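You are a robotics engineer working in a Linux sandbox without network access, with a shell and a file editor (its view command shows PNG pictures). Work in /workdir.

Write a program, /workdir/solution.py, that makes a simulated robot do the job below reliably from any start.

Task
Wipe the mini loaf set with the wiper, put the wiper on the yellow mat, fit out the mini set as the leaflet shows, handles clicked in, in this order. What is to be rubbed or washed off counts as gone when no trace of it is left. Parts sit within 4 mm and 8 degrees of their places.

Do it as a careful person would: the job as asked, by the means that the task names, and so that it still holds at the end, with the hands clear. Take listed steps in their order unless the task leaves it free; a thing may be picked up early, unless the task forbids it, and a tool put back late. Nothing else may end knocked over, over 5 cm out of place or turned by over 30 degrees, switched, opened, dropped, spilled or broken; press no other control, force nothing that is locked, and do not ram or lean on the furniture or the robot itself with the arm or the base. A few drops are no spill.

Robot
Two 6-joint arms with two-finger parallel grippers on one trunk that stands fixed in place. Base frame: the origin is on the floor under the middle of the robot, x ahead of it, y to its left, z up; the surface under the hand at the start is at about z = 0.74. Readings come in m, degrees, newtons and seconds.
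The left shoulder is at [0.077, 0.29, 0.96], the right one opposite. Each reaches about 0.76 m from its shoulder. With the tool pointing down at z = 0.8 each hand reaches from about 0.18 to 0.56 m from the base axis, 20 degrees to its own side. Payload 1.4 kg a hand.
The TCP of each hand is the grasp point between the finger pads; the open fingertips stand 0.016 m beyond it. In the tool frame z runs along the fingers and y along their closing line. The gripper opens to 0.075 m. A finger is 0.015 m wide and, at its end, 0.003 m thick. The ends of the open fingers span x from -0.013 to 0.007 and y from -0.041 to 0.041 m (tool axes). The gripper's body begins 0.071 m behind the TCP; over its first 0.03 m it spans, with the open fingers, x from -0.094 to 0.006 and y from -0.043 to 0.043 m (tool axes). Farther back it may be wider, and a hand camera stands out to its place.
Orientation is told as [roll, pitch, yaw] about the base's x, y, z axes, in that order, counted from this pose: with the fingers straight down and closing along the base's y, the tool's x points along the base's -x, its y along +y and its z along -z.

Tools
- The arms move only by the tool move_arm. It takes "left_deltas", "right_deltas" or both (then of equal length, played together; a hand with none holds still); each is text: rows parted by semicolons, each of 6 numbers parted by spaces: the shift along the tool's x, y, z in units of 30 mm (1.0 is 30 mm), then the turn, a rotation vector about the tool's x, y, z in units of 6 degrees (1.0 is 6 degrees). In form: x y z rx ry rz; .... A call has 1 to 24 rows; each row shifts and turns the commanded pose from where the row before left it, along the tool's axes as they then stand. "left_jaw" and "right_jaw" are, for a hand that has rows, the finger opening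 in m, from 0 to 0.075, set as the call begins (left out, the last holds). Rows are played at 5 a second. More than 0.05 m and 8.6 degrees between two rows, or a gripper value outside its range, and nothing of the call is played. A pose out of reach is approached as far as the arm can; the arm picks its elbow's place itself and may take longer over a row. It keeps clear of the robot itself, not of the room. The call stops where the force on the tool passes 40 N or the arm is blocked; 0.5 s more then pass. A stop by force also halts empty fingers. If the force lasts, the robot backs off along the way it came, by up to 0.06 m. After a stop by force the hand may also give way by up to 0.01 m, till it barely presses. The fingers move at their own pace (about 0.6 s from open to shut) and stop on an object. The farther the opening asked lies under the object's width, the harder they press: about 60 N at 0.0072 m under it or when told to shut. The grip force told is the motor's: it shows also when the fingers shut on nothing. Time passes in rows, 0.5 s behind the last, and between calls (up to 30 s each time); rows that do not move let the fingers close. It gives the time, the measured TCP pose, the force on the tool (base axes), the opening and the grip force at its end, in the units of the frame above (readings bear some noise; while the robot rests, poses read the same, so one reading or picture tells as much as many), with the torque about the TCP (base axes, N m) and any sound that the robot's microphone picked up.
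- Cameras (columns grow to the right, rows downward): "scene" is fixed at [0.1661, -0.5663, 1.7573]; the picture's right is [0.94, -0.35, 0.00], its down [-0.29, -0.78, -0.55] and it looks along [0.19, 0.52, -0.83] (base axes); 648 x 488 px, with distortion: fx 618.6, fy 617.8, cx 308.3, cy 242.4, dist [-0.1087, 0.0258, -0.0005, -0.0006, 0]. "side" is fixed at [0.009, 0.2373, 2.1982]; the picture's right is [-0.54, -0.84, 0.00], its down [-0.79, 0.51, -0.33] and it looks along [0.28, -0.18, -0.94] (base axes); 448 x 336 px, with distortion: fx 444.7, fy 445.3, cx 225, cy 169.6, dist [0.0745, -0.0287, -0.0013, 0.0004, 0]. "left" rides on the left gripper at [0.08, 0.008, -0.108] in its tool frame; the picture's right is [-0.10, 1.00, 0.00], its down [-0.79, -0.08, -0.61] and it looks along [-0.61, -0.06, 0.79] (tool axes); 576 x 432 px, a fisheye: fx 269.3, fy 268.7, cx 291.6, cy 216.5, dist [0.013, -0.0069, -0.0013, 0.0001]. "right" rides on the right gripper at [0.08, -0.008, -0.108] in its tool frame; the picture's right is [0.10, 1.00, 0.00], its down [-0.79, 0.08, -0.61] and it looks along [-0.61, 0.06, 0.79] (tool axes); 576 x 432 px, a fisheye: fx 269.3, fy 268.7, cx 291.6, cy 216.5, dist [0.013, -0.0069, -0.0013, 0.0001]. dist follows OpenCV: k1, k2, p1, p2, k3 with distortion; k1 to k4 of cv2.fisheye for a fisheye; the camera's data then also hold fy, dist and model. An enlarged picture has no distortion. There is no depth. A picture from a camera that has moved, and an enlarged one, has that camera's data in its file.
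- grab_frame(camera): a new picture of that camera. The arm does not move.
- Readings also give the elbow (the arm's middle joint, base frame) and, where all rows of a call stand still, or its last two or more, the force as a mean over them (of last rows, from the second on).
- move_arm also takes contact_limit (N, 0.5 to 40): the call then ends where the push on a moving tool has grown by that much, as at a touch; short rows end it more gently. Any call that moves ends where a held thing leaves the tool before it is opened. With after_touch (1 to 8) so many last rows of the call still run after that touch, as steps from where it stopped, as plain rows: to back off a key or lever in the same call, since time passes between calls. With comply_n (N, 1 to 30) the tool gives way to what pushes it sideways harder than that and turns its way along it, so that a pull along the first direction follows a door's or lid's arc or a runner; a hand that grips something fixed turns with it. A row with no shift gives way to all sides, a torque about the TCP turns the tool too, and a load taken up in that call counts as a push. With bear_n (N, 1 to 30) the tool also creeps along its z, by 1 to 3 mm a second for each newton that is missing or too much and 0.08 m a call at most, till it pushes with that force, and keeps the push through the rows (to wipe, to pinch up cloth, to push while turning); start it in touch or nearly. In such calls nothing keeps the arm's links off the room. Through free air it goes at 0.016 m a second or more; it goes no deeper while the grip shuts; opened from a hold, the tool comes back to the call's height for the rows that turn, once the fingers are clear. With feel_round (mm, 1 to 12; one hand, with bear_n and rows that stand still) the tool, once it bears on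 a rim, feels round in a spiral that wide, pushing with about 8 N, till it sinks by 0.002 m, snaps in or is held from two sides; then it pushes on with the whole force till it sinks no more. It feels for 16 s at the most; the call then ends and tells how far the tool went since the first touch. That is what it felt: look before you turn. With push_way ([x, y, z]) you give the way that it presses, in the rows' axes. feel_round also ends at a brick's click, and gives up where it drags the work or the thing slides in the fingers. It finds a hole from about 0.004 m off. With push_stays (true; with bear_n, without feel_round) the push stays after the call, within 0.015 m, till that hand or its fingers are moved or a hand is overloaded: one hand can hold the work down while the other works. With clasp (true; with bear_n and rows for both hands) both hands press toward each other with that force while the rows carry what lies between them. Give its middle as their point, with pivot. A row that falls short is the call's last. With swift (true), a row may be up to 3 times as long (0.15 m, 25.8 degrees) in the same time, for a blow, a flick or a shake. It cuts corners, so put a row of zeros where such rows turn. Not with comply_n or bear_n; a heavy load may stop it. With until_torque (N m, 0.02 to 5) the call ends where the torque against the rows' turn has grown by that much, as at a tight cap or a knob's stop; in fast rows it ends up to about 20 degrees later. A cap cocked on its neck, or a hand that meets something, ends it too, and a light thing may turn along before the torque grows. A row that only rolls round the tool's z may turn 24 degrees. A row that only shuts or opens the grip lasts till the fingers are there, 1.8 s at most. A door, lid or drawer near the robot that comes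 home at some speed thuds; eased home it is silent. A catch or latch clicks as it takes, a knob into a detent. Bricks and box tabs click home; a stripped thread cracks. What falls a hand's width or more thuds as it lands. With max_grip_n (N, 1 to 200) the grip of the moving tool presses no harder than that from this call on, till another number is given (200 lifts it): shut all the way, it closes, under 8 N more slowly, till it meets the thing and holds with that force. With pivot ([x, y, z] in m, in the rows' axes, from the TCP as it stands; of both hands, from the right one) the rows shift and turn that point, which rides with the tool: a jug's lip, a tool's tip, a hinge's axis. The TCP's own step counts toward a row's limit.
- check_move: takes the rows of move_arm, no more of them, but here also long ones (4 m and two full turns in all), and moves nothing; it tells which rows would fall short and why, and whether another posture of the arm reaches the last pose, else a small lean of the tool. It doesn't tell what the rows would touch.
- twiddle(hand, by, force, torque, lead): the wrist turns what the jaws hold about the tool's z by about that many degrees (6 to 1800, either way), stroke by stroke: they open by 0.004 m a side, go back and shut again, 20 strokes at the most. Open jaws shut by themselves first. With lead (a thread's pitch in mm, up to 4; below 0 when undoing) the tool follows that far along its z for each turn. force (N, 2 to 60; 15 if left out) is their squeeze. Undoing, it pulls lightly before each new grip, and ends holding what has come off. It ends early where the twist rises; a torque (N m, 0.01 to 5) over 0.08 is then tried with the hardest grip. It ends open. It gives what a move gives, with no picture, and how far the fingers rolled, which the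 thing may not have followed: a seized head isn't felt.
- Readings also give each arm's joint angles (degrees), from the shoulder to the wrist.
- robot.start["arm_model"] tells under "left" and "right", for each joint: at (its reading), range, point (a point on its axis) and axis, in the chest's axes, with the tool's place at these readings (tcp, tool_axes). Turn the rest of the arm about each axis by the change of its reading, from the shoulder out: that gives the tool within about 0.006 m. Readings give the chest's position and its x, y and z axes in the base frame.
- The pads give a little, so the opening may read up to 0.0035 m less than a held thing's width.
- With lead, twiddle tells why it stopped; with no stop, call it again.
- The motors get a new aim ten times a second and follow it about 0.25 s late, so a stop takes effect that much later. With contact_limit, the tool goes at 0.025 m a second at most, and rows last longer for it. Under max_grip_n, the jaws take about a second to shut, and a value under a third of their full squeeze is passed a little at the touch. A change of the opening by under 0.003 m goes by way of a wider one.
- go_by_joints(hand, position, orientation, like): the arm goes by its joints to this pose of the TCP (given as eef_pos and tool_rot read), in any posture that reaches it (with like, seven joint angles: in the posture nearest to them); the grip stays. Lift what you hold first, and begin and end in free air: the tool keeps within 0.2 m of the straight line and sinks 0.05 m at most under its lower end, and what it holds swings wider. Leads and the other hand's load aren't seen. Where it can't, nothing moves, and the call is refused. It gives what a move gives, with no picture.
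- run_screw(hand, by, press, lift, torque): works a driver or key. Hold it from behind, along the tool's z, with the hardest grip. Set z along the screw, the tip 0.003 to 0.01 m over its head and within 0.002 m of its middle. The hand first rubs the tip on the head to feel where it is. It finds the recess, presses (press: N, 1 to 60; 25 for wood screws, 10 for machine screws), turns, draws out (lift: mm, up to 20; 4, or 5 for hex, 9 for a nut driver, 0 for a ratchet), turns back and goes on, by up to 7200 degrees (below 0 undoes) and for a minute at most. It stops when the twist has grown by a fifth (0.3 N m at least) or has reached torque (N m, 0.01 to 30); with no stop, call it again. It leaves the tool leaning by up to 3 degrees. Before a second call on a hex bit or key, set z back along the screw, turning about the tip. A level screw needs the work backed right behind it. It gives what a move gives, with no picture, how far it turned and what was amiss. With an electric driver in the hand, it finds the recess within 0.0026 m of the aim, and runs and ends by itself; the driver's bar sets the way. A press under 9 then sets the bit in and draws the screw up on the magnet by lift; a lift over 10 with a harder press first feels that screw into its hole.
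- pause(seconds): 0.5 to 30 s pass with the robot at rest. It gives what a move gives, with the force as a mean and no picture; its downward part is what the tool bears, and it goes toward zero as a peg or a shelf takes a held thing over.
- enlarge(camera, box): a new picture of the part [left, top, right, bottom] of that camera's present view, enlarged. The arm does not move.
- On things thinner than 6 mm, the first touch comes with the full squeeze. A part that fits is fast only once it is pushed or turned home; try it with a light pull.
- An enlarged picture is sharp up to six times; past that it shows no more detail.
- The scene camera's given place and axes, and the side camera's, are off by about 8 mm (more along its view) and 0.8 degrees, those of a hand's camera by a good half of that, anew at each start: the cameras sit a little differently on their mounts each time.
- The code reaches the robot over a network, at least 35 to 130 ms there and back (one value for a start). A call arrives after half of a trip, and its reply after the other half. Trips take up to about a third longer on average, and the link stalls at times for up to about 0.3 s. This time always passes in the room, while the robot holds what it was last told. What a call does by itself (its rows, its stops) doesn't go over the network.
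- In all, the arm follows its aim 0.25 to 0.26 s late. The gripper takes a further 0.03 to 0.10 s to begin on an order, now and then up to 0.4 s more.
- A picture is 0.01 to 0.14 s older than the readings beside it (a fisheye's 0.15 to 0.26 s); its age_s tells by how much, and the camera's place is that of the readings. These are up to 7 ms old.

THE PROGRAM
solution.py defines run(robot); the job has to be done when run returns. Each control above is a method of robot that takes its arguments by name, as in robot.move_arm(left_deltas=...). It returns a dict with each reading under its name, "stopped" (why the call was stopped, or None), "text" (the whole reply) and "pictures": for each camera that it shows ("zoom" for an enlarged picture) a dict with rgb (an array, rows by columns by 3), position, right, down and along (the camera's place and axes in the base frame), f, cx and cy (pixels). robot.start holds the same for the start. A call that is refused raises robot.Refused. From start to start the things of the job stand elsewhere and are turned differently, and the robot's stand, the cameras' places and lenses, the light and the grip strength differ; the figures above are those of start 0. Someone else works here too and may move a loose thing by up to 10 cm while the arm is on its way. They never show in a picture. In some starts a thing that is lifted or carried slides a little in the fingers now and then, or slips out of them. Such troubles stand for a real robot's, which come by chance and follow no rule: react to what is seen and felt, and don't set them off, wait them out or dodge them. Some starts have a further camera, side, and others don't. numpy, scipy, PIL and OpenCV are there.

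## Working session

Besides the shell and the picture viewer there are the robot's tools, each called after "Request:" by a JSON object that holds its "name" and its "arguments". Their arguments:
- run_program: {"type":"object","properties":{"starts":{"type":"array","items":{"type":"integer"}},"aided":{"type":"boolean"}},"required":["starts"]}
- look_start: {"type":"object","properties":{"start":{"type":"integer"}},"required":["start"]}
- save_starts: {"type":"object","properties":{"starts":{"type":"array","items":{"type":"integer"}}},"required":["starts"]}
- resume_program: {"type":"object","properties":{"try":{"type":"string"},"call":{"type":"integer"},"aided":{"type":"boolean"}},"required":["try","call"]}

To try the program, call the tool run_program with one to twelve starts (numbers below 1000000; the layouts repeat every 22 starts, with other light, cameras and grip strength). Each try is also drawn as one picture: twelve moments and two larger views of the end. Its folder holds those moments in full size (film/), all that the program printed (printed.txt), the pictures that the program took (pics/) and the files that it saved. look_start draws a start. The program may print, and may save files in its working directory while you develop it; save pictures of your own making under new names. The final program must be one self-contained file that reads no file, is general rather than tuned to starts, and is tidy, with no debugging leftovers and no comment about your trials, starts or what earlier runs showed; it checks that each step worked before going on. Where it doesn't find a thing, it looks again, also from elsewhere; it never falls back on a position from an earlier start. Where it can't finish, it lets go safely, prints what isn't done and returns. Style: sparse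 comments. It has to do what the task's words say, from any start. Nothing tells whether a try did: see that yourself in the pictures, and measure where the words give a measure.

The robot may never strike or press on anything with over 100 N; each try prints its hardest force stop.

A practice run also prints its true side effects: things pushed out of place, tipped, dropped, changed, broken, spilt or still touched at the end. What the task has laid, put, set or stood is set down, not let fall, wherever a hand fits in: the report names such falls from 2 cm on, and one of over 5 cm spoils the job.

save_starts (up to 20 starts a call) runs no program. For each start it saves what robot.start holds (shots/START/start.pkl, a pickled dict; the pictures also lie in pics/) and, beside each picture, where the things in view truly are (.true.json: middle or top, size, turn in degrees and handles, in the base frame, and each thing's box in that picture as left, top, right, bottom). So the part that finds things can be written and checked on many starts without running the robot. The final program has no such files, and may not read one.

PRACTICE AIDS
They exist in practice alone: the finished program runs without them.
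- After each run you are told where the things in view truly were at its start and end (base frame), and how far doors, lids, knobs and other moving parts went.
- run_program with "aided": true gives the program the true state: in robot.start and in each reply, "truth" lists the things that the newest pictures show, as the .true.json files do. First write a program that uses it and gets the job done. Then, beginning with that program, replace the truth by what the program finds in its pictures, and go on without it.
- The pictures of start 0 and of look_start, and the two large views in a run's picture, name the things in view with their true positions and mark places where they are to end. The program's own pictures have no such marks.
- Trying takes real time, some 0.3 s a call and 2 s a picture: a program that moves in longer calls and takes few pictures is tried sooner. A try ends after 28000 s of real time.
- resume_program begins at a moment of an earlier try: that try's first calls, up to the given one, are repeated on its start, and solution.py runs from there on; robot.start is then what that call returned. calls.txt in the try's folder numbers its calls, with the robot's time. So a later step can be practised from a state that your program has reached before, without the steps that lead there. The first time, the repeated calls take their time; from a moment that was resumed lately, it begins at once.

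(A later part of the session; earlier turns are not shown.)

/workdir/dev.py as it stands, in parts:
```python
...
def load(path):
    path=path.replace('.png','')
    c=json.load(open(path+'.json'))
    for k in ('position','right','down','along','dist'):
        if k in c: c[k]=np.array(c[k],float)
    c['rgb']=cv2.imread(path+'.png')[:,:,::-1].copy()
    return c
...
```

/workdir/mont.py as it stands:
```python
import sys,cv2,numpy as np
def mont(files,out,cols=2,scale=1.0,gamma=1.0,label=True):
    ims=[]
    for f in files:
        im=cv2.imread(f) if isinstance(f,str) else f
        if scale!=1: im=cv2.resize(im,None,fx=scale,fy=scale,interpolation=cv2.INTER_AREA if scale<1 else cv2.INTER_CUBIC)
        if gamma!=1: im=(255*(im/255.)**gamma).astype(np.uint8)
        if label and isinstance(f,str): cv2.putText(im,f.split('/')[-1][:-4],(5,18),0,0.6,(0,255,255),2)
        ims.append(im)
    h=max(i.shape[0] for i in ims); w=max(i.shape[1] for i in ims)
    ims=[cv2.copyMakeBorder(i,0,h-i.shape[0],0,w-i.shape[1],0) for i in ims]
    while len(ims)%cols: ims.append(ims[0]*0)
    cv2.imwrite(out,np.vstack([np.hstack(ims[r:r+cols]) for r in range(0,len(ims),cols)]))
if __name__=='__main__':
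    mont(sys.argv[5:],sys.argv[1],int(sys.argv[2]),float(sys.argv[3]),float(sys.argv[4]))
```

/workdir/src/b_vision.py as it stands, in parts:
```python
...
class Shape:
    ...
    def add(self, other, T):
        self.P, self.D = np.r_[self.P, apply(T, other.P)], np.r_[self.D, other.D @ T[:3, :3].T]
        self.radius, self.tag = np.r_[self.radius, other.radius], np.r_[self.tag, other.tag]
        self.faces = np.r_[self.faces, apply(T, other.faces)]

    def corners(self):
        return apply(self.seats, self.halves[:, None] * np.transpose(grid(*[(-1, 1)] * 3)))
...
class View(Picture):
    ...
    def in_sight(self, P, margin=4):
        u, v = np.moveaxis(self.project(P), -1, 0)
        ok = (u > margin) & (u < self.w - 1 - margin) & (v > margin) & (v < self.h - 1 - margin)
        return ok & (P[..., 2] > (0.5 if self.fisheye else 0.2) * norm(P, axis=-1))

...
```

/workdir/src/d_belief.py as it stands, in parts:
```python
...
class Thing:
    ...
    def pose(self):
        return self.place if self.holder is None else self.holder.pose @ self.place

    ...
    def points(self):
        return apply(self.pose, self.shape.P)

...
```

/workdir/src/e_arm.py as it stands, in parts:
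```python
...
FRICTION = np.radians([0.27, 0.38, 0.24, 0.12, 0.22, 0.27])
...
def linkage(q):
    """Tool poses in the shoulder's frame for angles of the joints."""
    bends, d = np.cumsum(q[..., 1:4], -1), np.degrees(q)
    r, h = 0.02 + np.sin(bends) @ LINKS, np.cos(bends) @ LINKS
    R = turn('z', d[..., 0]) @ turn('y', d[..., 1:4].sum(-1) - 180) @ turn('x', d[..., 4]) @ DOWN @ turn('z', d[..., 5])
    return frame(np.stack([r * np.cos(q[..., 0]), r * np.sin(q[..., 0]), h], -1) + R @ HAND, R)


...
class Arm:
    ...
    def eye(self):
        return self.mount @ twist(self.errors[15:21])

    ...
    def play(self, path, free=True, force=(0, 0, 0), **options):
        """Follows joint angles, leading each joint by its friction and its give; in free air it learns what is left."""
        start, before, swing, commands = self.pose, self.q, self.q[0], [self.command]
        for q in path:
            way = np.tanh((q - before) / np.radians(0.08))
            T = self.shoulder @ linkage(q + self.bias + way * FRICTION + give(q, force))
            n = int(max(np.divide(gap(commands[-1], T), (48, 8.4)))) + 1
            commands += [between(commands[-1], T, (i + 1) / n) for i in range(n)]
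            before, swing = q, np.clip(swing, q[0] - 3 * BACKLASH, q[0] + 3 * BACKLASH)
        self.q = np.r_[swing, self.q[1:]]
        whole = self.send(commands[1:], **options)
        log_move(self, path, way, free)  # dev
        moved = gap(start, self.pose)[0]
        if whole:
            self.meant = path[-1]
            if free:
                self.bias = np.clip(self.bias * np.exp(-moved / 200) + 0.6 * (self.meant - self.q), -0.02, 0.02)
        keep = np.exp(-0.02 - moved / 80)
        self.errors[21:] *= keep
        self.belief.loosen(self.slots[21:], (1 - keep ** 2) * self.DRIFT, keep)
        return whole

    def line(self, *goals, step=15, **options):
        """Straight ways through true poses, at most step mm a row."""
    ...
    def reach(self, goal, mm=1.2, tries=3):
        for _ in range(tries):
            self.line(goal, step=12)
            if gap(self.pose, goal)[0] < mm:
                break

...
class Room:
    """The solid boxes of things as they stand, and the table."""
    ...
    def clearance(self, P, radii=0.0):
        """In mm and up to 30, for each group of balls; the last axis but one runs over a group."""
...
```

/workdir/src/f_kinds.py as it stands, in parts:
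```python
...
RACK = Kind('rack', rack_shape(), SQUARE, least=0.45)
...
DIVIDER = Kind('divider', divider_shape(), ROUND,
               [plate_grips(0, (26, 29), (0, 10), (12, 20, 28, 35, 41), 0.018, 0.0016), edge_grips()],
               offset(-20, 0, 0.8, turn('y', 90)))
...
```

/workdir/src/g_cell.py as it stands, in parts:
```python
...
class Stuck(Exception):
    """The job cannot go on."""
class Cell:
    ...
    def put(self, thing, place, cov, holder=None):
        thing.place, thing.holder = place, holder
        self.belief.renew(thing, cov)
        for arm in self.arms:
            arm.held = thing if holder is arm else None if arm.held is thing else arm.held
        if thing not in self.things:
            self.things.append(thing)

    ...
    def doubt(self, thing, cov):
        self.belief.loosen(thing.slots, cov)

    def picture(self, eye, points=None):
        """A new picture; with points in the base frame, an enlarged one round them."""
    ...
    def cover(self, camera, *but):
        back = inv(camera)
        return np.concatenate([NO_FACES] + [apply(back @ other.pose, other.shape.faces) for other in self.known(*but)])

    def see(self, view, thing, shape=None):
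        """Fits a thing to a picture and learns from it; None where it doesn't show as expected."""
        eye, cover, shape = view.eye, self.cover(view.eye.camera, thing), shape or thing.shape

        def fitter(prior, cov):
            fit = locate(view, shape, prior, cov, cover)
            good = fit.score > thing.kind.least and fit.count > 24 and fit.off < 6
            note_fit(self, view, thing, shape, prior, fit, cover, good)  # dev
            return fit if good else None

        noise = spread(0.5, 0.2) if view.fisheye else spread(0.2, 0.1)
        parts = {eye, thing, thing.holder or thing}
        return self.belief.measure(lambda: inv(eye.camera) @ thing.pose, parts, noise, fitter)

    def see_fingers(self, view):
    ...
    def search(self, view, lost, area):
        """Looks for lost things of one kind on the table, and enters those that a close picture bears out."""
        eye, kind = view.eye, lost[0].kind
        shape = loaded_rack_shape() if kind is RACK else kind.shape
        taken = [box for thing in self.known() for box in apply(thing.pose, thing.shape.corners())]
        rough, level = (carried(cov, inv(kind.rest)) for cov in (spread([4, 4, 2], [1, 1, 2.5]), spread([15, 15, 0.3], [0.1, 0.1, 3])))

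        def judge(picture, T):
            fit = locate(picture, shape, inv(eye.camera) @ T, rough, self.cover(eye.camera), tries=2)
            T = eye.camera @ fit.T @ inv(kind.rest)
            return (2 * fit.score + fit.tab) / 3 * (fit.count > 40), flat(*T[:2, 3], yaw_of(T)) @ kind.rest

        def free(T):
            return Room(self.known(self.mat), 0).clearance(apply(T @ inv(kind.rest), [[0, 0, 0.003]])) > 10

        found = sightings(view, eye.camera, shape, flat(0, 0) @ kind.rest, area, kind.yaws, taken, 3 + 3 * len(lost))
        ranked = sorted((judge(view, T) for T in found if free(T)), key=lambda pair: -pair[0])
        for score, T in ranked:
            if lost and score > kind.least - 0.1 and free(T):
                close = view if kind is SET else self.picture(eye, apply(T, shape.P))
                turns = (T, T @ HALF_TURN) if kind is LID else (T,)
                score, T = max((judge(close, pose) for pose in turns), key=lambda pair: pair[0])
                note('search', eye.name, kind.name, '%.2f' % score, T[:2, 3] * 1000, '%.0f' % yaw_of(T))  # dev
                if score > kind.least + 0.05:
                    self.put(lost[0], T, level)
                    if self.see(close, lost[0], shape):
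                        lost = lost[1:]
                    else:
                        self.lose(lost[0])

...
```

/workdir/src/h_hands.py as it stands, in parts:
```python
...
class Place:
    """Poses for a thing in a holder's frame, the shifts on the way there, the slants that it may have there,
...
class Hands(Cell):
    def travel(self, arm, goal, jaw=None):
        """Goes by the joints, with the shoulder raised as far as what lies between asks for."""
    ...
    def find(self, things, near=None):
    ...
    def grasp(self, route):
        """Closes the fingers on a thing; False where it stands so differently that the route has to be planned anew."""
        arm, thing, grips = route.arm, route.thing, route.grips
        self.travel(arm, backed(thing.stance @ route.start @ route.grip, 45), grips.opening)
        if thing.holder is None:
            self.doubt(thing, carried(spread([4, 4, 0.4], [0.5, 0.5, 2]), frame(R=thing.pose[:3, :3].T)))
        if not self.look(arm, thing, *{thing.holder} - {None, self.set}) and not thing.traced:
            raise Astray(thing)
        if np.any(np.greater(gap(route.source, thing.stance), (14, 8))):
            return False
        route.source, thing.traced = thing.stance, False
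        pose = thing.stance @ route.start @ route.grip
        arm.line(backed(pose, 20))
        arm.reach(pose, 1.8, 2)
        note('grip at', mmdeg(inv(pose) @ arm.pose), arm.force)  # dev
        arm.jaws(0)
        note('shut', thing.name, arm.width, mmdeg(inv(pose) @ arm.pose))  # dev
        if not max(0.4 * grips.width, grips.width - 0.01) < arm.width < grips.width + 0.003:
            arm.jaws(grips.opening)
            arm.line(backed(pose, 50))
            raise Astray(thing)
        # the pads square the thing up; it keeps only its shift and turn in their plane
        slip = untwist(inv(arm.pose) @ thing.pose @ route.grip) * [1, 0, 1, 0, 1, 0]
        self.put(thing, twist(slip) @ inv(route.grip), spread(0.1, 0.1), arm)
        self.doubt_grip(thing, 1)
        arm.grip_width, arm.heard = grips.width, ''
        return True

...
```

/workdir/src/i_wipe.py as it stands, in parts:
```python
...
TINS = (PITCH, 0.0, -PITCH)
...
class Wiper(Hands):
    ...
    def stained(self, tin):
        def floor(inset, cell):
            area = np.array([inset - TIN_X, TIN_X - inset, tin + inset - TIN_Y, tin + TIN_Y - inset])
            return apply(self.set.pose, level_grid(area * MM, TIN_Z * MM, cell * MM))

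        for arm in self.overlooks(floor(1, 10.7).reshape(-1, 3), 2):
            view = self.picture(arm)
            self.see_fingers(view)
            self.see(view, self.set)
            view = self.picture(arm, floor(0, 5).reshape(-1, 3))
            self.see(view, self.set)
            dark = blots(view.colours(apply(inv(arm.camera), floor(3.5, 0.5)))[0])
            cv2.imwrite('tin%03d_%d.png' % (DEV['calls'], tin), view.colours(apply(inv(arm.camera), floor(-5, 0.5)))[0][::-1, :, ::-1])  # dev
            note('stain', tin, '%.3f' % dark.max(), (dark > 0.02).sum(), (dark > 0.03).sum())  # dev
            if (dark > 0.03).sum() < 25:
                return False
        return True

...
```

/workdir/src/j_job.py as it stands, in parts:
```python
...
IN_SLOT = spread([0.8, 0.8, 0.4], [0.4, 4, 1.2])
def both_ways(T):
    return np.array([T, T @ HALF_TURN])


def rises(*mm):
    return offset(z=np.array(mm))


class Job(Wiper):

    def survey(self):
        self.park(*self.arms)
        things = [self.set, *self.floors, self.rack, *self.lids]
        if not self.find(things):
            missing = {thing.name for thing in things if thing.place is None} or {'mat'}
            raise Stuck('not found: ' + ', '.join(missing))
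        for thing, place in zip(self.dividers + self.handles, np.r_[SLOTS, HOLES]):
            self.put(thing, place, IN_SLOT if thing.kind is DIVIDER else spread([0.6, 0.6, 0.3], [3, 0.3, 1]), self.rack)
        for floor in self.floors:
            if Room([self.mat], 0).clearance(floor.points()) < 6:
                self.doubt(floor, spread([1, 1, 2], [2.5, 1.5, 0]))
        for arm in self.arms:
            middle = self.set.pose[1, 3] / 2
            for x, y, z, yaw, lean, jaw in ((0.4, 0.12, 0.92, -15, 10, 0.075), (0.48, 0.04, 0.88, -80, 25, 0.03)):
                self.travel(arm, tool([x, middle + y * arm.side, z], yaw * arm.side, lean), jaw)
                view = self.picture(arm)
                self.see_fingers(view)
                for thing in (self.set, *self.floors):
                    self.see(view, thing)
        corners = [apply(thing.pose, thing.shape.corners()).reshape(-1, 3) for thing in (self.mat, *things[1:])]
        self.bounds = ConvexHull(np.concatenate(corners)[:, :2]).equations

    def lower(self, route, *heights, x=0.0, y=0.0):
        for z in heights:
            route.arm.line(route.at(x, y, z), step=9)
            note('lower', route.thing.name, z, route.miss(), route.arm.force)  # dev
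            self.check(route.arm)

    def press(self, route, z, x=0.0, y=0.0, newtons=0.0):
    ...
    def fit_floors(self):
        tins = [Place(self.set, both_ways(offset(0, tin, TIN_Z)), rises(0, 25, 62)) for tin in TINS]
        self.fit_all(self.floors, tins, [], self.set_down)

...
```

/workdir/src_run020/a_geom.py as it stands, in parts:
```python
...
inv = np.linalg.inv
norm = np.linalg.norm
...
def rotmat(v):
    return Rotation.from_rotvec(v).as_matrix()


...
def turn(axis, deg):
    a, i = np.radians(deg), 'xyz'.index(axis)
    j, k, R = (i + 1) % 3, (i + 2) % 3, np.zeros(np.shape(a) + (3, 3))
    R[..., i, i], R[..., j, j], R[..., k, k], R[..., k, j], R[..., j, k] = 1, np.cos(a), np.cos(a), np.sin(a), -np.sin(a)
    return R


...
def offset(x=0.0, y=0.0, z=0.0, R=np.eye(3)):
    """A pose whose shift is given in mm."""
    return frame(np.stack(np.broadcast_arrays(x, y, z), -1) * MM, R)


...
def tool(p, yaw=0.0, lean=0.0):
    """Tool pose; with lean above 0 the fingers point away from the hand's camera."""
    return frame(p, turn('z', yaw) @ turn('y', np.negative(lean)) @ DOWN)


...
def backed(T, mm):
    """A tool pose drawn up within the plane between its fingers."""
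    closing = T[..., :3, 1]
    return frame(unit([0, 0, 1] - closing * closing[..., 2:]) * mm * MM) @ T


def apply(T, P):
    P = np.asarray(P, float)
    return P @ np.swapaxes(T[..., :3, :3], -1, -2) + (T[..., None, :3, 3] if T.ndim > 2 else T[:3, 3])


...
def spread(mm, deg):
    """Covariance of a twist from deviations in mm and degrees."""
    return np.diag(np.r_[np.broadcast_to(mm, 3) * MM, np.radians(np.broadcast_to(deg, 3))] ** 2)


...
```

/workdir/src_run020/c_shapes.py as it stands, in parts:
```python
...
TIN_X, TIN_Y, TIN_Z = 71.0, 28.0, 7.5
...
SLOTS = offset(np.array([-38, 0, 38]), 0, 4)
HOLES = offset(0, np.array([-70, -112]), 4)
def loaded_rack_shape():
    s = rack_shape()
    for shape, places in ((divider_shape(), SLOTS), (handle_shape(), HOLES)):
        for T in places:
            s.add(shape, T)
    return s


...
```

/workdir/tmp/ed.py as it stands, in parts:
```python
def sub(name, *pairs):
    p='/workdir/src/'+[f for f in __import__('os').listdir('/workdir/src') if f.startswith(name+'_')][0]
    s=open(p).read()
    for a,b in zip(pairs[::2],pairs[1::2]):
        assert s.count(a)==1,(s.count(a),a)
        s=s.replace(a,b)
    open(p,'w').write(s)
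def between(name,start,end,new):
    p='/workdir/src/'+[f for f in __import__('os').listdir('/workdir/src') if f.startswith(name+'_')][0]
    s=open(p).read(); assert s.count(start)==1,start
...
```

```bash
cd /workdir; for s in 25 30 32; do echo == $s; W=130 HIDE='travel|loaf set s 0.[4-9]|CHECK' ./lg 21 $s "CHECKPOINT fit_floors" | sed -n '1,/ROUTE lid/p' | grep -B3 -A4 "NOSEE.*divider" | head -44; done
```

```text
== 25
185 462s see right z divider s 0.82 t 0.82 n 66 off 2.4 [ 0.6 -0.5 -0.1 -0.2 -1.1  0.1] [v185_65]
187 467s grip at [ 1.16 -0.12 -0.63 -0.06  0.02  0.23] [-0.4  0.   0.3]
188 468s shut divider 0.0015 [ 1.35 -0.23 -0.33 -0.33  0.03  0.26]
193 474s NOSEE right w divider s 0.51 t 0.51 n 53 off 2.9 [-0.3  4.8  0.9  2.   0.2 -0.3] [v193_67]
194 474s see right z divider s 0.72 t 0.72 n 54 off 1.6 [ 0.  -2.1  0.6 -0.1 -0.   0.3] [v194_68]
195 479s lower divider 32.8 [-0.57 -0.43 33.88] [-1.6 -0.7  0. ]
199 482s NOSEE right z divider s 0.86 t 0.86 n 22 off 0.9 [ 0.1 -0.1  0.4  0.5 -0.2  0.1] [v199_69]
200 484s lower divider 21.8 [ 1.28  1.1  23.93] [-6.6 -3.2 -0.4]
201 485s lower divider 19.3 [-1.43 -0.99 14.  ] [1.  1.4 1.5]
202 486s press divider 5.800000000000001 0.0 [1.29 0.63 8.91] [ 1.1  0.8 -0.1]
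203 488s press divider -2 0.0 [ 0.62 -0.47  0.93] [0.1 0.  0.4]
--
247 561s see right z divider s 0.77 t 0.77 n 45 off 2.5 [ 0.5 -0.7 -0.   0.1 -1.1  0.1] [v247_88]
250 567s grip at [-0.79 -0.91 -1.59  0.07 -0.02 -0.1 ] [ 4.6  0.2 -0.6]
251 568s shut divider 0.0016 [ 0.02 -0.12 -0.77 -0.06  0.    0.08]
256 574s NOSEE right w divider s 0.49 t 0.49 n 54 off 2.4 [ 0.2 -3.5  1.   0.  -0.2  0.3] [v256_90]
257 574s see right z divider s 0.71 t 0.71 n 54 off 1.7 [ 0.  -1.9  0.9  0.6  0.   0.2] [v257_91]
258 578s lower divider 32.8 [-0.53 -0.72 29.13] [-3.5 -1.8  0.1]
262 580s see right z divider s 0.93 t 0.93 n 29 off 0.4 [ 0.  -0.1  0.2  0.1 -0.1  0.1] [v262_92]
263 582s lower divider 21.8 [ 1.28  0.1  24.63] [-3.  -1.6  1.4]
--
275 603s ROUTE divider right [5.3] direct from [ 597.83 -176.63  743.97] -1 tip [ 0.  0. 26.] dir [ 0.    0.57 -0.82] slant 6 0 to
280 618s see right w rack s 0.95 t 0.95 n 52 off 1.1 [ 0.8 -0.3 -0.1 -0.1 -0.   0. ] [v280_98]
280 618s see right w divider s 0.55 t 0.55 n 66 off 1.6 [ 0.2  0.3  0.1 -0.  -1.6 -1.9] [v280_99]
281 618s NOSEE right z divider s 0.43 t 0.43 n 66 off 2.6 [ 1.3 -0.2 -0.2  0.1 -1.   0.1] [v281_100]
283 622s grip at [-0.89  0.41 -0.33  0.15 -0.02 -0.18] [-0.3 -0.4  1. ]
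284 624s shut divider 0.0017 [-0.64  0.23  0.05  0.21 -0.04 -0.77]
289 629s see right w divider s 0.55 t 0.55 n 62 off 3.8 [0.3 2.  1.  3.  0.3 1.6] [v289_102]
290 629s see right z divider s 0.73 t 0.73 n 58 off 5.2 [-0.  -0.6  0.9 -0.1 -0.3 -1.3] [v290_103]
== 30
185 463s see right z divider s 0.72 t 0.72 n 66 off 1.9 [-0.7 -0.   0.  -0.3  0.1  0.2] [v185_65]
187 468s grip at [ 0.72  0.61 -0.47 -0.2   0.23  0.41] [ 3.5  0.8 -0.8]
188 470s shut divider 0.0014 [ 1.4  -1.13  0.72  0.16  0.2   0.06]
193 475s NOSEE right w divider s 0.55 t 0.55 n 61 off 1.7 [ 0.1  1.5  1.6  2.7 -0.1  0. ] [v193_67]
194 475s see right z divider s 0.59 t 0.59 n 58 off 1.4 [0.  1.7 0.9 2.  0.  0.2] [v194_68]
195 479s lower divider 32.8 [-1.23 -0.91 31.46] [-3.9 -0.3  0.5]
198 481s see right z divider s 0.83 t 0.83 n 39 off 1.0 [ 0.  -0.4  0.5  0.3  0.1 -0.1] [v198_69]
199 483s lower divider 21.8 [ 0.48  0.09 23.71] [-1.1 -1.4 -0.4]
--
216 511s see left z divider s 0.95 t 0.95 n 45 off 1.7 [ 0.1 -0.   0.5 -0.   0.3  0.1] [v216_76]
218 516s grip at [-0.02 -0.53  1.14  0.06 -0.08  0.07] [ 3.9 -2.1  1.3]
219 517s shut divider 0.0014 [ 1.63 -1.34  2.3   0.15  0.02 -0.05]
224 522s NOSEE left w divider s 0.49 t 0.49 n 53 off 2.0 [-0.4 -2.   0.7 -1.2 -0.3 -0.6] [v224_78]
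225 522s see left z divider s 0.66 t 0.66 n 53 off 0.9 [ 0.1 -1.4  0.2 -0.5 -0.2 -0.1] [v225_79]
226 526s lower divider 32.8 [-1.72 -0.3  32.67] [ 0.9  0.3 -0.3]
230 529s see left z divider s 0.85 t 0.85 n 28 off 1.3 [-0.   1.1 -0.2  0.6  0.  -0.1] [v230_80]
231 532s lower divider 21.8 [-0.42  0.56 22.82] [1.2 0.3 0.1]
--
247 558s see right z divider s 0.79 t 0.79 n 45 off 1.7 [-0.6 -0.6  0.1  0.   0.2  0.3] [v247_88]
250 563s grip at [ 0.18 -0.1   0.46  0.04  0.18 -0.23] [-3.4 -0.6  0.2]
251 564s shut divider 0.0015 [-0.1  -0.73  0.21  0.18  0.17 -0.29]
256 570s NOSEE right w divider s 0.44 t 0.44 n 54 off 3.1 [ 0.2  4.7  0.6  1.7 -0.   0.8] [v256_90]
257 570s see right z divider s 0.70 t 0.70 n 56 off 1.7 [-0.   2.5  0.7  1.5 -0.2  0.3] [v257_91]
258 574s lower divider 32.8 [-0.55  1.29 32.6 ] [ 4.7  2.2 -0.6]
262 577s see right z divider s 0.73 t 0.73 n 31 off 1.8 [ 0.1 -1.2 -0.  -0.5  0.1 -0.4] [v262_92]
262 577s NOSEE right z loaf set s 0.39 t 0.39 n 151 off 0.8 [-0.   0.2 -0.3  0.1  0.  -0. ] [v262_93]
--
281 614s see right z divider s 0.82 t 0.82 n 66 off 1.6 [-0.2 -0.  -0.1 -0.3  0.6 -0.1] [v281_100]
284 619s grip at [ 0.54  1.08  0.11 -0.33 -0.02  0.34] [-3.4 -0.9 -0.2]
285 620s shut divider 0.0013 [ 0.06 -0.33 -0.92 -0.14 -0.02  0.34]
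290 626s NOSEE right w divider s 0.52 t 0.52 n 62 off 1.2 [ 0.1  1.9  0.8  1.3 -0.1  0.1] [v290_102]
291 626s NOSEE right z divider s 0.55 t 0.55 n 59 off 0.7 [-0.   0.7  0.5  0.4 -0.1  0.2] [v291_103]
292 626s NOSEE right w divider s 0.51 t 0.51 n 62 off 1.3 [ 0.2 -0.4  3.7  3.7  0.4  0.2] [v292_105]
293 626s see right z divider s 0.63 t 0.63 n 62 off 0.5 [ 0.1  2.4  0.6  1.3 -0.1 -0.1] [v293_106]
294 633s lower divider 32.8 [ 0.46 -0.36 32.47] [3.7 1.2 0.5]
297 635s see right z divider s 0.77 t 0.77 n 37 off 1.6 [-0.1 -1.3  1.4  1.   0.3  0. ] [v297_107]
298 637s lower divider 21.8 [-0.91  0.9  20.31] [-5.1 -1.1 -0.6]
== 32
219 508s see left z divider s 0.87 t 0.87 n 43 off 2.4 [-0.2 -0.   0.4 -0.   0.6  0.1] [v219_77]
221 513s grip at [-1.19  0.82 -0.16 -0.06 -0.07 -0.06] [-4.3  2.6  0.6]
222 514s shut divider 0.0013 [-1.39  0.84 -0.38 -0.06 -0.07 -0.06]
227 520s NOSEE left w divider s 0.45 t 0.45 n 54 off 3.8 [ 0.1 -5.4  0.3 -0.8  0.2 -1. ] [v227_79]
228 520s see left z divider s 0.68 t 0.68 n 55 off 2.0 [ 0.1  2.7  0.6  0.6 -0.1 -0.4] [v228_80]
229 524s lower divider 32.8 [-0.25 -0.51 31.14] [ 0.6 -0.9  0. ]
232 526s see left z divider s 0.79 t 0.79 n 32 off 0.6 [ 0.1  0.3  0.2 -0.2 -0.1 -0.1] [v232_81]
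233 528s lower divider 21.8 [-0.98  0.03 19.49] [-5.2 -0.4 -0.2]
--
249 555s see right z divider s 0.84 t 0.84 n 50 off 3.2 [ 1.3  0.2  0.1 -0.5 -1.4  0.3] [v249_89]
252 560s grip at [ 1.01  1.13 -0.31 -0.3  -0.13  0.25] [-2.3  1.   0.4]
253 560s shut divider 0.0014 [ 0.61  0.64 -0.36 -0.07 -0.24  0.18]
258 566s NOSEE right w divider s 0.52 t 0.52 n 57 off 2.7 [-0.2  3.9  1.1  3.8  0.5  0.2] [v258_91]
259 566s see right z divider s 0.74 t 0.74 n 57 off 1.3 [-0.   1.3  0.4  2.2 -0.   0.2] [v259_92]
260 570s lower divider 32.8 [ 0.95 -0.44 33.28] [-3.8 -2.1 -0.9]
263 572s see right z divider s 0.80 t 0.80 n 34 off 0.8 [-0.  -0.6  0.1 -0.2 -0.1  0.1] [v263_93]
264 574s lower divider 21.8 [-1.22  0.71 21.  ] [1.  0.2 0.5]
--
285 613s grip at [ 3.59  7.95  2.78 -1.02  0.13  0.83] [-2.6  0.8 -0.2]
286 614s shut divider 0.0016 [2.45 0.52 1.7  0.16 0.12 0.04]
291 620s see right w divider s 0.64 t 0.64 n 53 off 2.7 [-0.1 -2.3 -0.1 -1.9 -0.2  1.1] [v291_103]
292 620s NOSEE right z divider s 0.50 t 0.50 n 34 off 2.6 [-0.3  1.4 -0.3  0.1  0.5 -0.1] [v292_104]
293 623s lower divider 32.8 [ 0.9   0.43 34.33] [4.6 0.8 0.4]
297 626s NOSEE right z divider s 0.80 t 0.80 n 18 off 1.4 [-0.2 -0.6  1.1  1.5  0.1 -0.1] [v297_105]
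298 628s lower divider 21.8 [-3.74 -2.07 18.51] [-0.5 -0.3 -0.8]
299 629s lower divider 19.3 [-2.86 -1.66 15.35] [ 2.8  1.2 -0.2]
300 630s press divider 5.800000000000001 0.0 [-2.43 -1.61  4.18] [-0.6 -1.1  1. ]
301 631s press divider -2 0.0 [-2.16 -1.41  1.19] [ 1.2 -1.3  4.3]
```

```bash
cd /workdir; W=170 ./lg 21 32 "^276 " | head -24; cd runs; python3 ../mont.py ../tmp/m.jpg 3 0.9 1.0 021_start30/v291_103.jpg 021_start32/v292_104.jpg 021_start25/v281_100.jpg 021_start25/v257_91.jpg 021_start25/v262_92.jpg 021_start32/v297_105.jpg
```

```text
276 594s see left z divider s 0.80 t 0.80 n 72 off 2.7 [ 0.8  0.2  1.2 -0.1 -0.7  0.1] [v276_97]
276 594s SITS divider [ 1.82  0.28  0.74 -0.15 -5.37 -0.21]
276 594s ROUTE divider right [10.9] direct from [ 606.72 -169.08  743.81] 0 tip [ 0.  0. 26.] dir [ 0.    0.66 -0.75] slant 6 0 to [  0.21 -96.88  13.5 ] 0
276 594s travel left lifts [0] [160. 525. 980.]
277 600s travel right lifts [-4, 0] [ 599.05 -179.63  826.48]
281 608s see right w loaf set s 0.61 t 0.61 n 317 off 0.8 [ 0.6 -0.3 -0.1 -0.  -0.   0. ] [v281_98]
281 608s see right w rack s 0.92 t 0.92 n 49 off 0.7 [ 0.2 -0.4 -0.2 -0.  -0.  -0. ] [v281_99]
281 608s see right w divider s 0.69 t 0.69 n 66 off 0.8 [ 0.6 -0.5 -0.1  0.1 -0.7  0. ] [v281_100]
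282 608s see right z divider s 0.83 t 0.83 n 66 off 1.3 [-0.3 -0.1  0.1  0.1  0.5  0. ] [v282_101]
285 613s grip at [ 3.59  7.95  2.78 -1.02  0.13  0.83] [-2.6  0.8 -0.2]
286 614s shut divider 0.0016 [2.45 0.52 1.7  0.16 0.12 0.04]
286 614s CHECKPOINT grasped
288 616s travel right lifts [-17, 0] [546.3  -45.85 841.87]
291 620s see right w loaf set s 0.58 t 0.58 n 554 off 1.4 [-0.   0.2  0.2  0.3 -0.  -0. ] [v291_102]
291 620s see right w divider s 0.64 t 0.64 n 53 off 2.7 [-0.1 -2.3 -0.1 -1.9 -0.2  1.1] [v291_103]
292 620s NOSEE right z divider s 0.50 t 0.50 n 34 off 2.6 [-0.3  1.4 -0.3  0.1  0.5 -0.1] [v292_104]
293 623s lower divider 32.8 [ 0.9   0.43 34.33] [4.6 0.8 0.4]
297 626s NOSEE right z divider s 0.80 t 0.80 n 18 off 1.4 [-0.2 -0.6  1.1  1.5  0.1 -0.1] [v297_105]
297 626s see right z loaf set s 0.53 t 0.53 n 197 off 2.6 [-0.4  0.4 -1.   0.1  0.1  0.1] [v297_106]
298 628s lower divider 21.8 [-3.74 -2.07 18.51] [-0.5 -0.3 -0.8]
299 629s lower divider 19.3 [-2.86 -1.66 15.35] [ 2.8  1.2 -0.2]
300 630s press divider 5.800000000000001 0.0 [-2.43 -1.61  4.18] [-0.6 -1.1  1. ]
301 631s press divider -2 0.0 [-2.16 -1.41  1.19] [ 1.2 -1.3  4.3]
304 635s overlook right 15.7 -110 -35 150 36
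```

View /workdir/tmp/m.jpg

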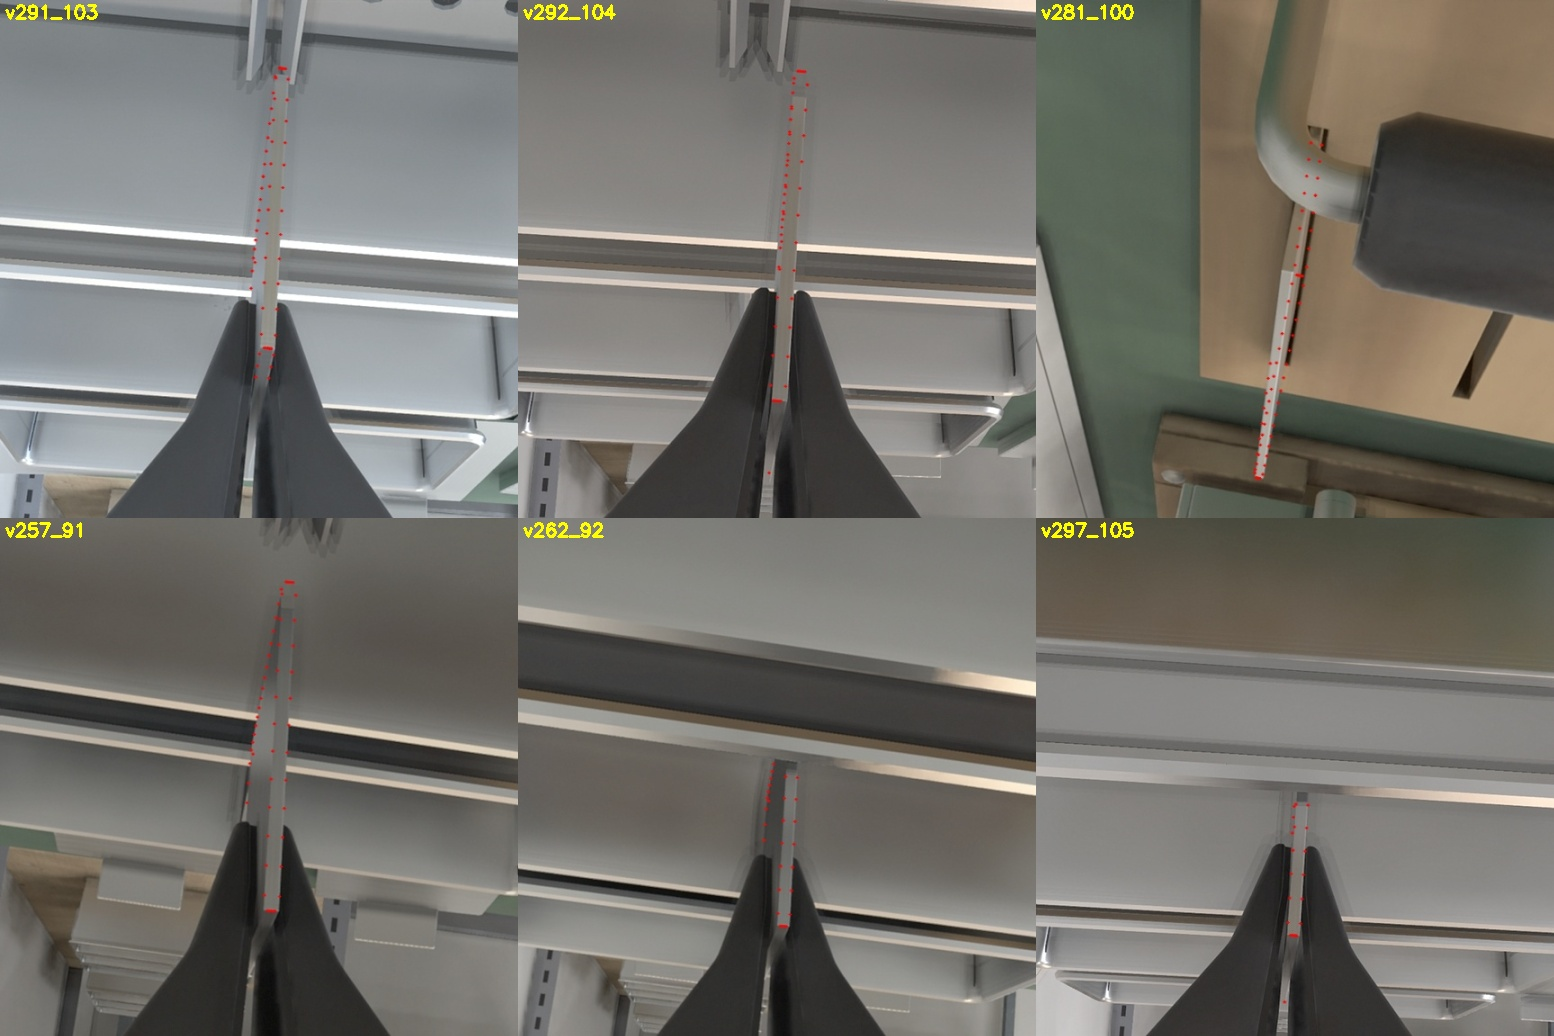

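```bash
cd /workdir; cat > w/mv.py <<'E'
from dev import *
M=pickle.load(open('/workdir/runs/%s/moves.pkl'%sys.argv[1],'rb'))
a,b=int(sys.argv[2]),int(sys.argv[3])
for call,side,n,free,meant,goal,way,bias,c,q,f in M:
    if a<=call<=b: print(call,side,n,free,'goal',np.degrees(goal).round(1),'cmd-goal',np.degrees(c-goal).round(2),'q-cmd',np.degrees(q-c).round(2),'F',f[:3])
E
./py w/mv.py 021_start32 280 301; cat > w/mv2.py <<'E'
from dev import *
for d in sorted(glob.glob('/workdir/runs/021_*')):
    M=pickle.load(open(d+'/moves.pkl','rb'))
    for call,side,n,free,meant,goal,way,bias,c,q,f in M:
        e=(linkage(q)-linkage(goal))[:3,3]*1000
        if free and norm(e)>7 and n<12: print(d[-7:],call,side,n,np.degrees(goal).round(0),np.degrees(q-goal).round(1),e.round(1),f[:3])
E
./py w/mv2.py | head -50
```

```text
283 -1 2 True goal [  3.9  68.4  28.3  75.8  41.8 -86.1] cmd-goal [-0.27  0.61 -0.32  0.08  0.05 -0.5 ] q-cmd [ 0.38 -1.64  2.19 -0.71 -0.21 -0.06] F [-4.9 -0.2  1.6]
284 -1 2 True goal [  3.9  70.6  28.6  73.3  41.8 -86.1] cmd-goal [-0.17  1.2  -1.02  0.43  0.14  0.07] q-cmd [ 0.18 -2.96  4.16 -1.92 -0.2  -0.46] F [ 1.6 -0.4  0.5]
285 -1 1 True goal [  3.9  70.5  28.6  73.3  41.8 -86.1] cmd-goal [-0.19  1.53 -1.39  1.27  0.31  0.59] q-cmd [ 0.16 -2.14  3.65 -1.54 -0.34 -0.67] F [-2.6  0.8 -0.2]
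287 -1 3 True goal [  3.9  69.3  26.1  77.1  41.8 -86.1] cmd-goal [-0.14  0.77 -1.39  1.27  0.17  0.35] q-cmd [ 0.1  -0.75  2.64 -1.23 -0.31 -0.3 ] F [-5.7 -0.1 -0.2]
288 -1 2 True goal [  3.9  68.7  20.9  82.9  41.8 -86.1] cmd-goal [-0.1   0.68 -1.39  1.14  0.24  0.29] q-cmd [ 0.06 -1.85  4.5  -2.16 -0.19 -0.12] F [-0.5 -0.1 -0.2]
289 -1 7 True goal [ 19.4  59.2  37.1  69.3  39.3 -65.9] cmd-goal [ 0.21  1.53 -0.91  1.03 -0.04  0.42] q-cmd [-0.09 -1.78  1.82 -0.37  0.06 -0.47] F [-6.3 -2.2  0.1]
293 -1 3 True goal [ 19.   59.1  42.7  62.5  41.  -64.5] cmd-goal [-0.35  0.91 -0.86  0.04  0.29  0.37] q-cmd [ 0.42 -1.44  1.58 -0.84 -0.48 -0.05] F [4.6 0.8 0.4]
294 -1 1 True goal [ 19.   59.6  43.4  61.3  41.  -64.5] cmd-goal [-0.3   1.35 -1.16  0.51  0.4  -0.37] q-cmd [ 0.36 -1.75  2.52 -1.21 -0.37  0.14] F [-3.8 -0.2  1.2]
295 -1 1 True goal [ 19.   59.6  43.4  61.3  41.  -64.5] cmd-goal [-0.32  1.53 -1.39  1.13  0.08  0.31] q-cmd [ 0.38 -1.63  2.41 -1.4  -0.2  -0.05] F [3.6 0.6 0.9]
298 -1 1 True goal [ 19.   60.   43.7  60.6  41.  -64.6] cmd-goal [ 0.01  1.53 -1.39  1.03  0.34 -0.38] q-cmd [-0.09 -1.48  1.89 -0.69 -0.32  0.29] F [-0.5 -0.3 -0.8]
299 -1 1 True goal [ 19.   60.2  43.9  60.2  41.  -64.6] cmd-goal [ 0.06  1.46 -1.39  0.8   0.15  0.16] q-cmd [-0.14 -0.97  1.19 -0.14 -0.1  -0.24] F [ 2.8  1.2 -0.2]
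300 -1 3 False goal [ 19.   61.2  45.   58.   41.  -64.6] cmd-goal [-0.08  1.17 -0.77  0.39  0.17  0.  ] q-cmd [-0.   -0.82  0.26  0.66 -0.14 -0.12] F [-0.6 -1.1  1. ]
301 -1 2 False goal [ 19.   61.9  45.5  56.9  41.  -64.5] cmd-goal [-0.09  1.17 -0.77  0.39  0.16  0.01] q-cmd [-0.   -1.42  0.38  0.9  -0.1  -0.  ] F [ 1.2 -1.3  4.3]
start23 50 -1 10 [ 31.  62.  19.  81. -13.  29.] [ 0.  -0.3  2.3 -1.1  0.3 -0.2] [-3.3 -1.  -8.5] [-0.8 -0.5 -0.6]
start23 89 1 10 [-25.  61.  20.  83.   5. -29.] [-0.3  0.8  0.8 -0.8 -0.1 -0.3] [ -2.   -2.5 -11.2] [ 1.4 -1.1  0.1]
start23 521 -1 5 [-1. 36. 80. 28. 13. 11.] [-0.3  0.7  0.5 -0.9 -0.1 -0.4] [-0.6 -3.2 -7.1] [-2.1  1.6 -0.1]
start30 451 -1 2 [46. 64. 39. 19. -4. 59.] [ 0.2  0.3  0.4  0.3 -0.1  0. ] [-3.4 -0.4 -7.7] [-1.4 -0.7  0. ]
start32 285 -1 1 [  4.  71.  29.  73.  42. -86.] [-0.  -0.6  2.3 -0.3 -0.  -0.1] [-7.6 -0.8 -5.2] [-2.6  0.8 -0.2]
start32 287 -1 3 [  4.  69.  26.  77.  42. -86.] [-0.   0.   1.2  0.  -0.1  0. ] [-5.6 -1.1 -6.4] [-5.7 -0.1 -0.2]
start32 288 -1 2 [  4.  69.  21.  83.  42. -86.] [-0.  -1.2  3.1 -1.   0.   0.2] [-5.8 -0.6 -4. ] [-0.5 -0.1 -0.2]
start34 72 1 11 [-54.  55.  35.  72.  12. -40.] [ 0.3 -0.6  1.8 -0.1 -0.1  0. ] [-1.6  6.3 -3.5] [ 2.3 -4.1  1. ]
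start34 168 1 2 [-35.  65.  37.  50. -26.  48.] [-0.1  0.8 -0.2  0.6 -0.2 -0.1] [-4.1  1.2 -7.9] [-3.5  1.9  0.9]
start34 200 1 3 [-32.  68.  30.  50. -30.  50.] [ 0.1  0.   1.2 -0.4 -0.   0.1] [-2.7  2.5 -6.8] [ 0.2 -0.3 -0.3]
start34 201 1 2 [-32.  66.  26.  55. -30.  50.] [ 0.1 -0.6  2.8 -1.  -0.1  0.1] [-4.2  4.3 -9.1] [ 1.   0.7 -0.7]
start34 202 1 10 [ -7.  48.  55.  67. -40.  79.] [ 0.3  1.1 -0.4  1.   0.2  0.5] [-3.5  3.2 -8. ] [1.5 0.2 0.9]
start34 265 1 2 [-33.  63.  37.  50. -33.  47.] [ 0.  -0.6  1.5  0.3 -0.2  0.3] [-5.6  3.4 -3.1] [-0.4 -0.1  0. ]
start34 266 1 2 [-33.  65.  39.  47. -33.  47.] [ 0.   0.   0.9  0.4 -0.1  0.1] [-4.6  3.4 -5.7] [-2.1  0.9  1.4]
start34 269 1 3 [-33.  63.  37.  51. -33.  47.] [ 0.   0.   1.5 -0.7  0.3  0.2] [-2.7  3.2 -8. ] [-0.2  0.4 -0.8]
start34 270 1 2 [-33.  61.  34.  56. -33.  47.] [ 0.   0.   1.3 -0.1  0.2  0.1] [-4.1  3.4 -8.1] [-0.4  0.5 -1.8]
start35 48 -1 10 [ 29.  63.  16.  83. -11.  29.] [ 0.   2.4 -2.1  1.4 -0.  -0.3] [ -1.9  -0.9 -11.8] [-0.5  0.7 -0.8]
start38 118 1 10 [-17.  53.  46.  70. -28.  72.] [-0.4  0.6  0.3 -1.1  0.1 -0.3] [ 0.2 -3.8 -6.1] [-0.6  0.4  0.4]
start41 75 1 10 [-17.  54.  33.  81.   5. -14.] [-0.1  0.3  1.3 -0.9 -0.1  0.2] [-2.1 -0.6 -8.1] [ 1.5  0.  -1.7]
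start41 76 1 9 [-26.  60.  24.  79.   6. -23.] [ 0.3 -1.5  0.3  0.5  0.   0.1] [ 0.5  3.4 11.8] [ 2.3 -1.5  0.9]
start41 90 1 6 [-59.  62.  31.  54.   8.  -9.] [0.  0.6 0.  0.6 0.  0.1] [-1.5  3.5 -7.5] [ 0.8  0.5 -1.5]
start41 477 -1 2 [45. 63. 42. 16. -2. 62.] [ 0.   0.4 -0.3  1.3  0.1  0.1] [-2.2 -1.8 -6.7] [ 1.5  2.5 -0.4]
start42 86 1 10 [-28.  62.  17.  85.   9. -28.] [ 0.2  0.1  1.3 -0.7 -0.3  0.1] [-1.1  2.  -6.8] [ 1.4 -1.4  0.2]
```

```bash
cd /workdir; cat > w/mv3.py <<'E'
from dev import *
R=[]
for d in sorted(glob.glob('/workdir/runs/02[01]_*')):
    M=pickle.load(open(d+'/moves.pkl','rb'))
    for call,side,n,free,meant,goal,way,bias,c,q,f in M:
        if free: R.append(np.r_[np.degrees(c),np.degrees(q-c+way*FRICTION),way,n,(linkage(q)-linkage(c-way*FRICTION))[:3,3]@rotmat([0,0,q[0]])*1000,np.degrees(c-meant)])
R=np.array(R)
for lo,hi in ((10,18),(18,22),(22,26),(26,30),(30,35),(35,40),(40,45),(45,50),(50,60),(60,70),(70,90),(90,130)):
  for nm,mm in (('out',R[:,14]<-0.5),('in ',R[:,14]>0.5)):
    m=(R[:,2]>=lo)&(R[:,2]<hi)&mm
    if m.sum(): print(lo,hi,nm,m.sum(),'mean',R[m,7:10].mean(0),'sd',R[m,7:10].std(0),'r,z',R[m][:,[19,21]].mean(0),R[m][:,[19,21]].std(0))
E
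./py w/mv3.py
```

```text
10 18 out 7 mean [ 0.56 -0.32  0.09] sd [0.74 0.94 0.59] r,z [-0.12 -3.55] [1.08 3.01]
18 22 out 17 mean [-0.61  1.53 -0.93] sd [0.88 1.6  0.81] r,z [-0.8  -1.53] [1.83 3.34]
22 26 out 23 mean [-0.21  0.6  -0.35] sd [0.63 1.4  0.77] r,z [-0.62 -0.91] [1.64 2.95]
22 26 in  4 mean [-0.19  0.47 -0.17] sd [0.31 0.49 0.34] r,z [-0.75 -0.53] [0.6  1.54]
26 30 out 52 mean [-0.08  0.43 -0.26] sd [0.52 0.98 0.59] r,z [-0.63 -1.37] [1.28 1.49]
26 30 in  11 mean [-0.44  1.12 -0.43] sd [0.84 1.25 0.66] r,z [-2.1 -1.4] [1.24 2.36]
30 35 out 107 mean [-0.03  0.29 -0.18] sd [0.51 0.96 0.58] r,z [-0.39 -1.12] [1.35 2.12]
30 35 in  75 mean [0.05 0.15 0.12] sd [0.45 0.76 0.51] r,z [-1.28 -1.46] [1.09 2.39]
35 40 out 180 mean [ 0.02  0.15 -0.07] sd [0.44 0.8  0.52] r,z [-0.42 -1.07] [1.34 2.12]
35 40 in  144 mean [-0.02  0.29  0.04] sd [0.43 0.77 0.51] r,z [-1.4  -1.52] [1.31 2.23]
40 45 out 198 mean [ 0.    0.15 -0.02] sd [0.38 0.64 0.49] r,z [-0.54 -1.03] [1.22 1.87]
40 45 in  245 mean [0.02 0.06 0.21] sd [0.36 0.63 0.49] r,z [-1.01 -0.95] [1.28 2.32]
45 50 out 140 mean [0.08 0.06 0.  ] sd [0.43 0.73 0.49] r,z [-0.46 -1.08] [1.56 1.72]
45 50 in  156 mean [-0.03  0.15  0.12] sd [0.38 0.61 0.45] r,z [-1.14 -0.7 ] [1.17 1.74]
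50 60 out 240 mean [-0.22 -1.22  1.38] sd [1.23 4.32 3.99] r,z [0.46 7.04] [ 4.02 20.95]
50 60 in  343 mean [-0.9  -1.66  2.46] sd [2.15 4.32 4.51] r,z [ 0.49 14.19] [ 4.45 26.6 ]
60 70 out 154 mean [0.1  0.   0.05] sd [0.32 0.5  0.39] r,z [-0.41 -0.99] [1.33 1.47]
60 70 in  131 mean [-0.61 -2.15  2.74] sd [1.81 4.76 5.03] r,z [ 2.1  13.76] [ 6.55 26.74]
70 90 out 273 mean [-0.01 -0.55  0.67] sd [0.44 2.76 2.94] r,z [0.4 2.2] [ 4.3  13.64]
70 90 in  342 mean [-0.53 -1.64  2.28] sd [1.24 3.67 4.62] r,z [2.04 9.95] [ 6.26 22.28]
90 130 out 325 mean [-0.    0.08  0.03] sd [0.29 0.33 0.4 ] r,z [-0.65 -0.44] [1.63 1.29]
90 130 in  687 mean [-0.   -0.05  0.27] sd [0.4  1.18 0.94] r,z [-1.07  0.11] [2.05 4.  ]
```

```bash
cd /workdir; cp -r src src_run021; cat ed.py; cat > tmp/e.py <<'E'
from ed import *
sub('b', """        self.faces = np.r_[self.faces, apply(T, other.faces)]
""", """        self.faces = np.r_[self.faces, apply(T, other.faces)]
        self.seats, self.halves = np.r_[self.seats, T @ other.seats], np.r_[self.halves, other.halves]
""")
sub('f', "(12, 20, 28, 35, 41), 0.018, 0.0016)", "(12, 20, 28, 35, 41), 0.024, 0.0016)")
sub('g', """        eye, kind = view.eye, lost[0].kind
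        shape = loaded_rack_shape() if kind is RACK else kind.shape
""", """        eye, kind, shape = view.eye, lost[0].kind, lost[0].shape
""", "if self.see(close, lost[0], shape):", "if self.see(close, lost[0]):",
"def see(self, view, thing, shape=None):", "def see(self, view, thing):",
"self.cover(view.eye.camera, thing), shape or thing.shape", "self.cover(view.eye.camera, thing), thing.shape")
sub('e', "-0.02, 0.02)", "-0.035, 0.035)")
sub('h', """        arm.line(backed(pose, 20))
        arm.reach(pose, 1.8, 2)
""", """        arm.reach(backed(pose, 20), 3)
        arm.reach(pose, 1.8)
""")
sub('i', "floor(3.5, 0.5)", "floor(5, 0.5)")
between('j', "    def survey(self):", "    def lower(", '''    def survey(self):
        things = [self.set, *self.floors, self.rack, *self.lids]
        self.rack.shape = loaded_rack_shape()
        if not self.find(things):
            missing = {thing.name for thing in things if thing.place is None} or {'mat'}
            raise Stuck('not found: ' + ', '.join(missing))
        # what a far camera has shown is only a first idea
        for thing in things:
            self.doubt(thing, spread([12, 12, 0], [0, 0, 2.5]) if thing is self.set else spread([4, 4, 0], [0, 0, 1]))
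        for floor in self.floors:
            if Room([self.mat], 0).clearance(floor.points()) < 6:
                self.doubt(floor, spread([1, 1, 2], [2.5, 1.5, 0]))
        for arm in self.arms:
            middle = self.set.pose[1, 3] / 2
            for x, y, z, yaw, lean, jaw in ((0.4, 0.12, 0.92, -15, 10, 0.075), (0.48, 0.04, 0.88, -80, 25, 0.03)):
                self.travel(arm, tool([x, middle + y * arm.side, z], yaw * arm.side, lean), jaw)
                view = self.picture(arm)
                self.see_fingers(view)
                for thing in things:
                    if view.in_sight(apply(inv(arm.camera), thing.points())).mean() > 0.6:
                        self.see(view, thing)
        self.rack.shape = RACK.shape
        for thing, place in zip(self.dividers + self.handles, np.r_[SLOTS, HOLES]):
            self.put(thing, place, IN_SLOT if thing.kind is DIVIDER else spread([0.6, 0.6, 0.3], [3, 0.3, 1]), self.rack)
        corners = [apply(thing.pose, thing.shape.corners()).reshape(-1, 3) for thing in (self.mat, *things[1:])]
        self.bounds = ConvexHull(np.concatenate(corners)[:, :2]).equations

''')
sub('j', """        tins = [Place(self.set, both_ways(offset(0, tin, TIN_Z)), rises(0, 25, 62)) for tin in TINS]
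""", """        tilts = np.array([0, -3, 3, -6, 6])
        slants = offset(z=70 * np.sin(np.radians(np.abs(tilts))), R=turn('y', tilts))
        tins = [Place(self.set, both_ways(offset(0, tin, TIN_Z)), rises(0, 25, 62), slants) for tin in TINS]
""")
E
./py tmp/e.py; grep -n "slants" src/*.py
```

```text
def sub(name, *pairs):
    p='/workdir/src/'+[f for f in __import__('os').listdir('/workdir/src') if f.startswith(name+'_')][0]
    s=open(p).read()
    for a,b in zip(pairs[::2],pairs[1::2]):
        assert s.count(a)==1,(s.count(a),a)
        s=s.replace(a,b)
    open(p,'w').write(s)
def between(name,start,end,new):
    p='/workdir/src/'+[f for f in __import__('os').listdir('/workdir/src') if f.startswith(name+'_')][0]
    s=open(p).read(); assert s.count(start)==1,start
    i=s.index(start); j=s.index(end,i+1) if end else len(s)
    open(p,'w').write(s[:i]+new+s[j:])
src/h_hands.py:13:    """Poses for a thing in a holder's frame, the shifts on the way there, the slants that it may have there,
src/h_hands.py:16:    def __init__(self, holder, poses, steps=LIFT, slants=STILL, depth=0.0):
src/h_hands.py:17:        self.holder, self.poses, self.steps, self.slants, self.depth = holder, poses, steps, slants, depth
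src/h_hands.py:27:        return any(mm < 3.6 and deg < 4 + 1.3 * tilt_of(self.slants[-1]) for mm, deg in misses)
src/h_hands.py:189:        ways, costs = place.origin @ place.steps @ (place.poses[:, None] @ place.slants)[:, :, None], []
src/h_hands.py:195:        cost = np.concatenate(costs) + (np.degrees(np.arccos(place.slants[:, 2, 2])) / 3) ** 2
src/h_hands.py:214:                best = Route(total.min(), thing, self.arms[a], *grips[g], here.slants[out[a][1][g, 0]],
src/h_hands.py:215:                             place, place.poses[p], place.slants[there[a][1][g, p]])
src/j_job.py:203:        slants = offset(z=70 * np.sin(np.radians(np.abs(tilts))), R=turn('y', tilts))
src/j_job.py:204:        tins = [Place(self.set, both_ways(offset(0, tin, TIN_Z)), rises(0, 25, 62), slants) for tin in TINS]
```

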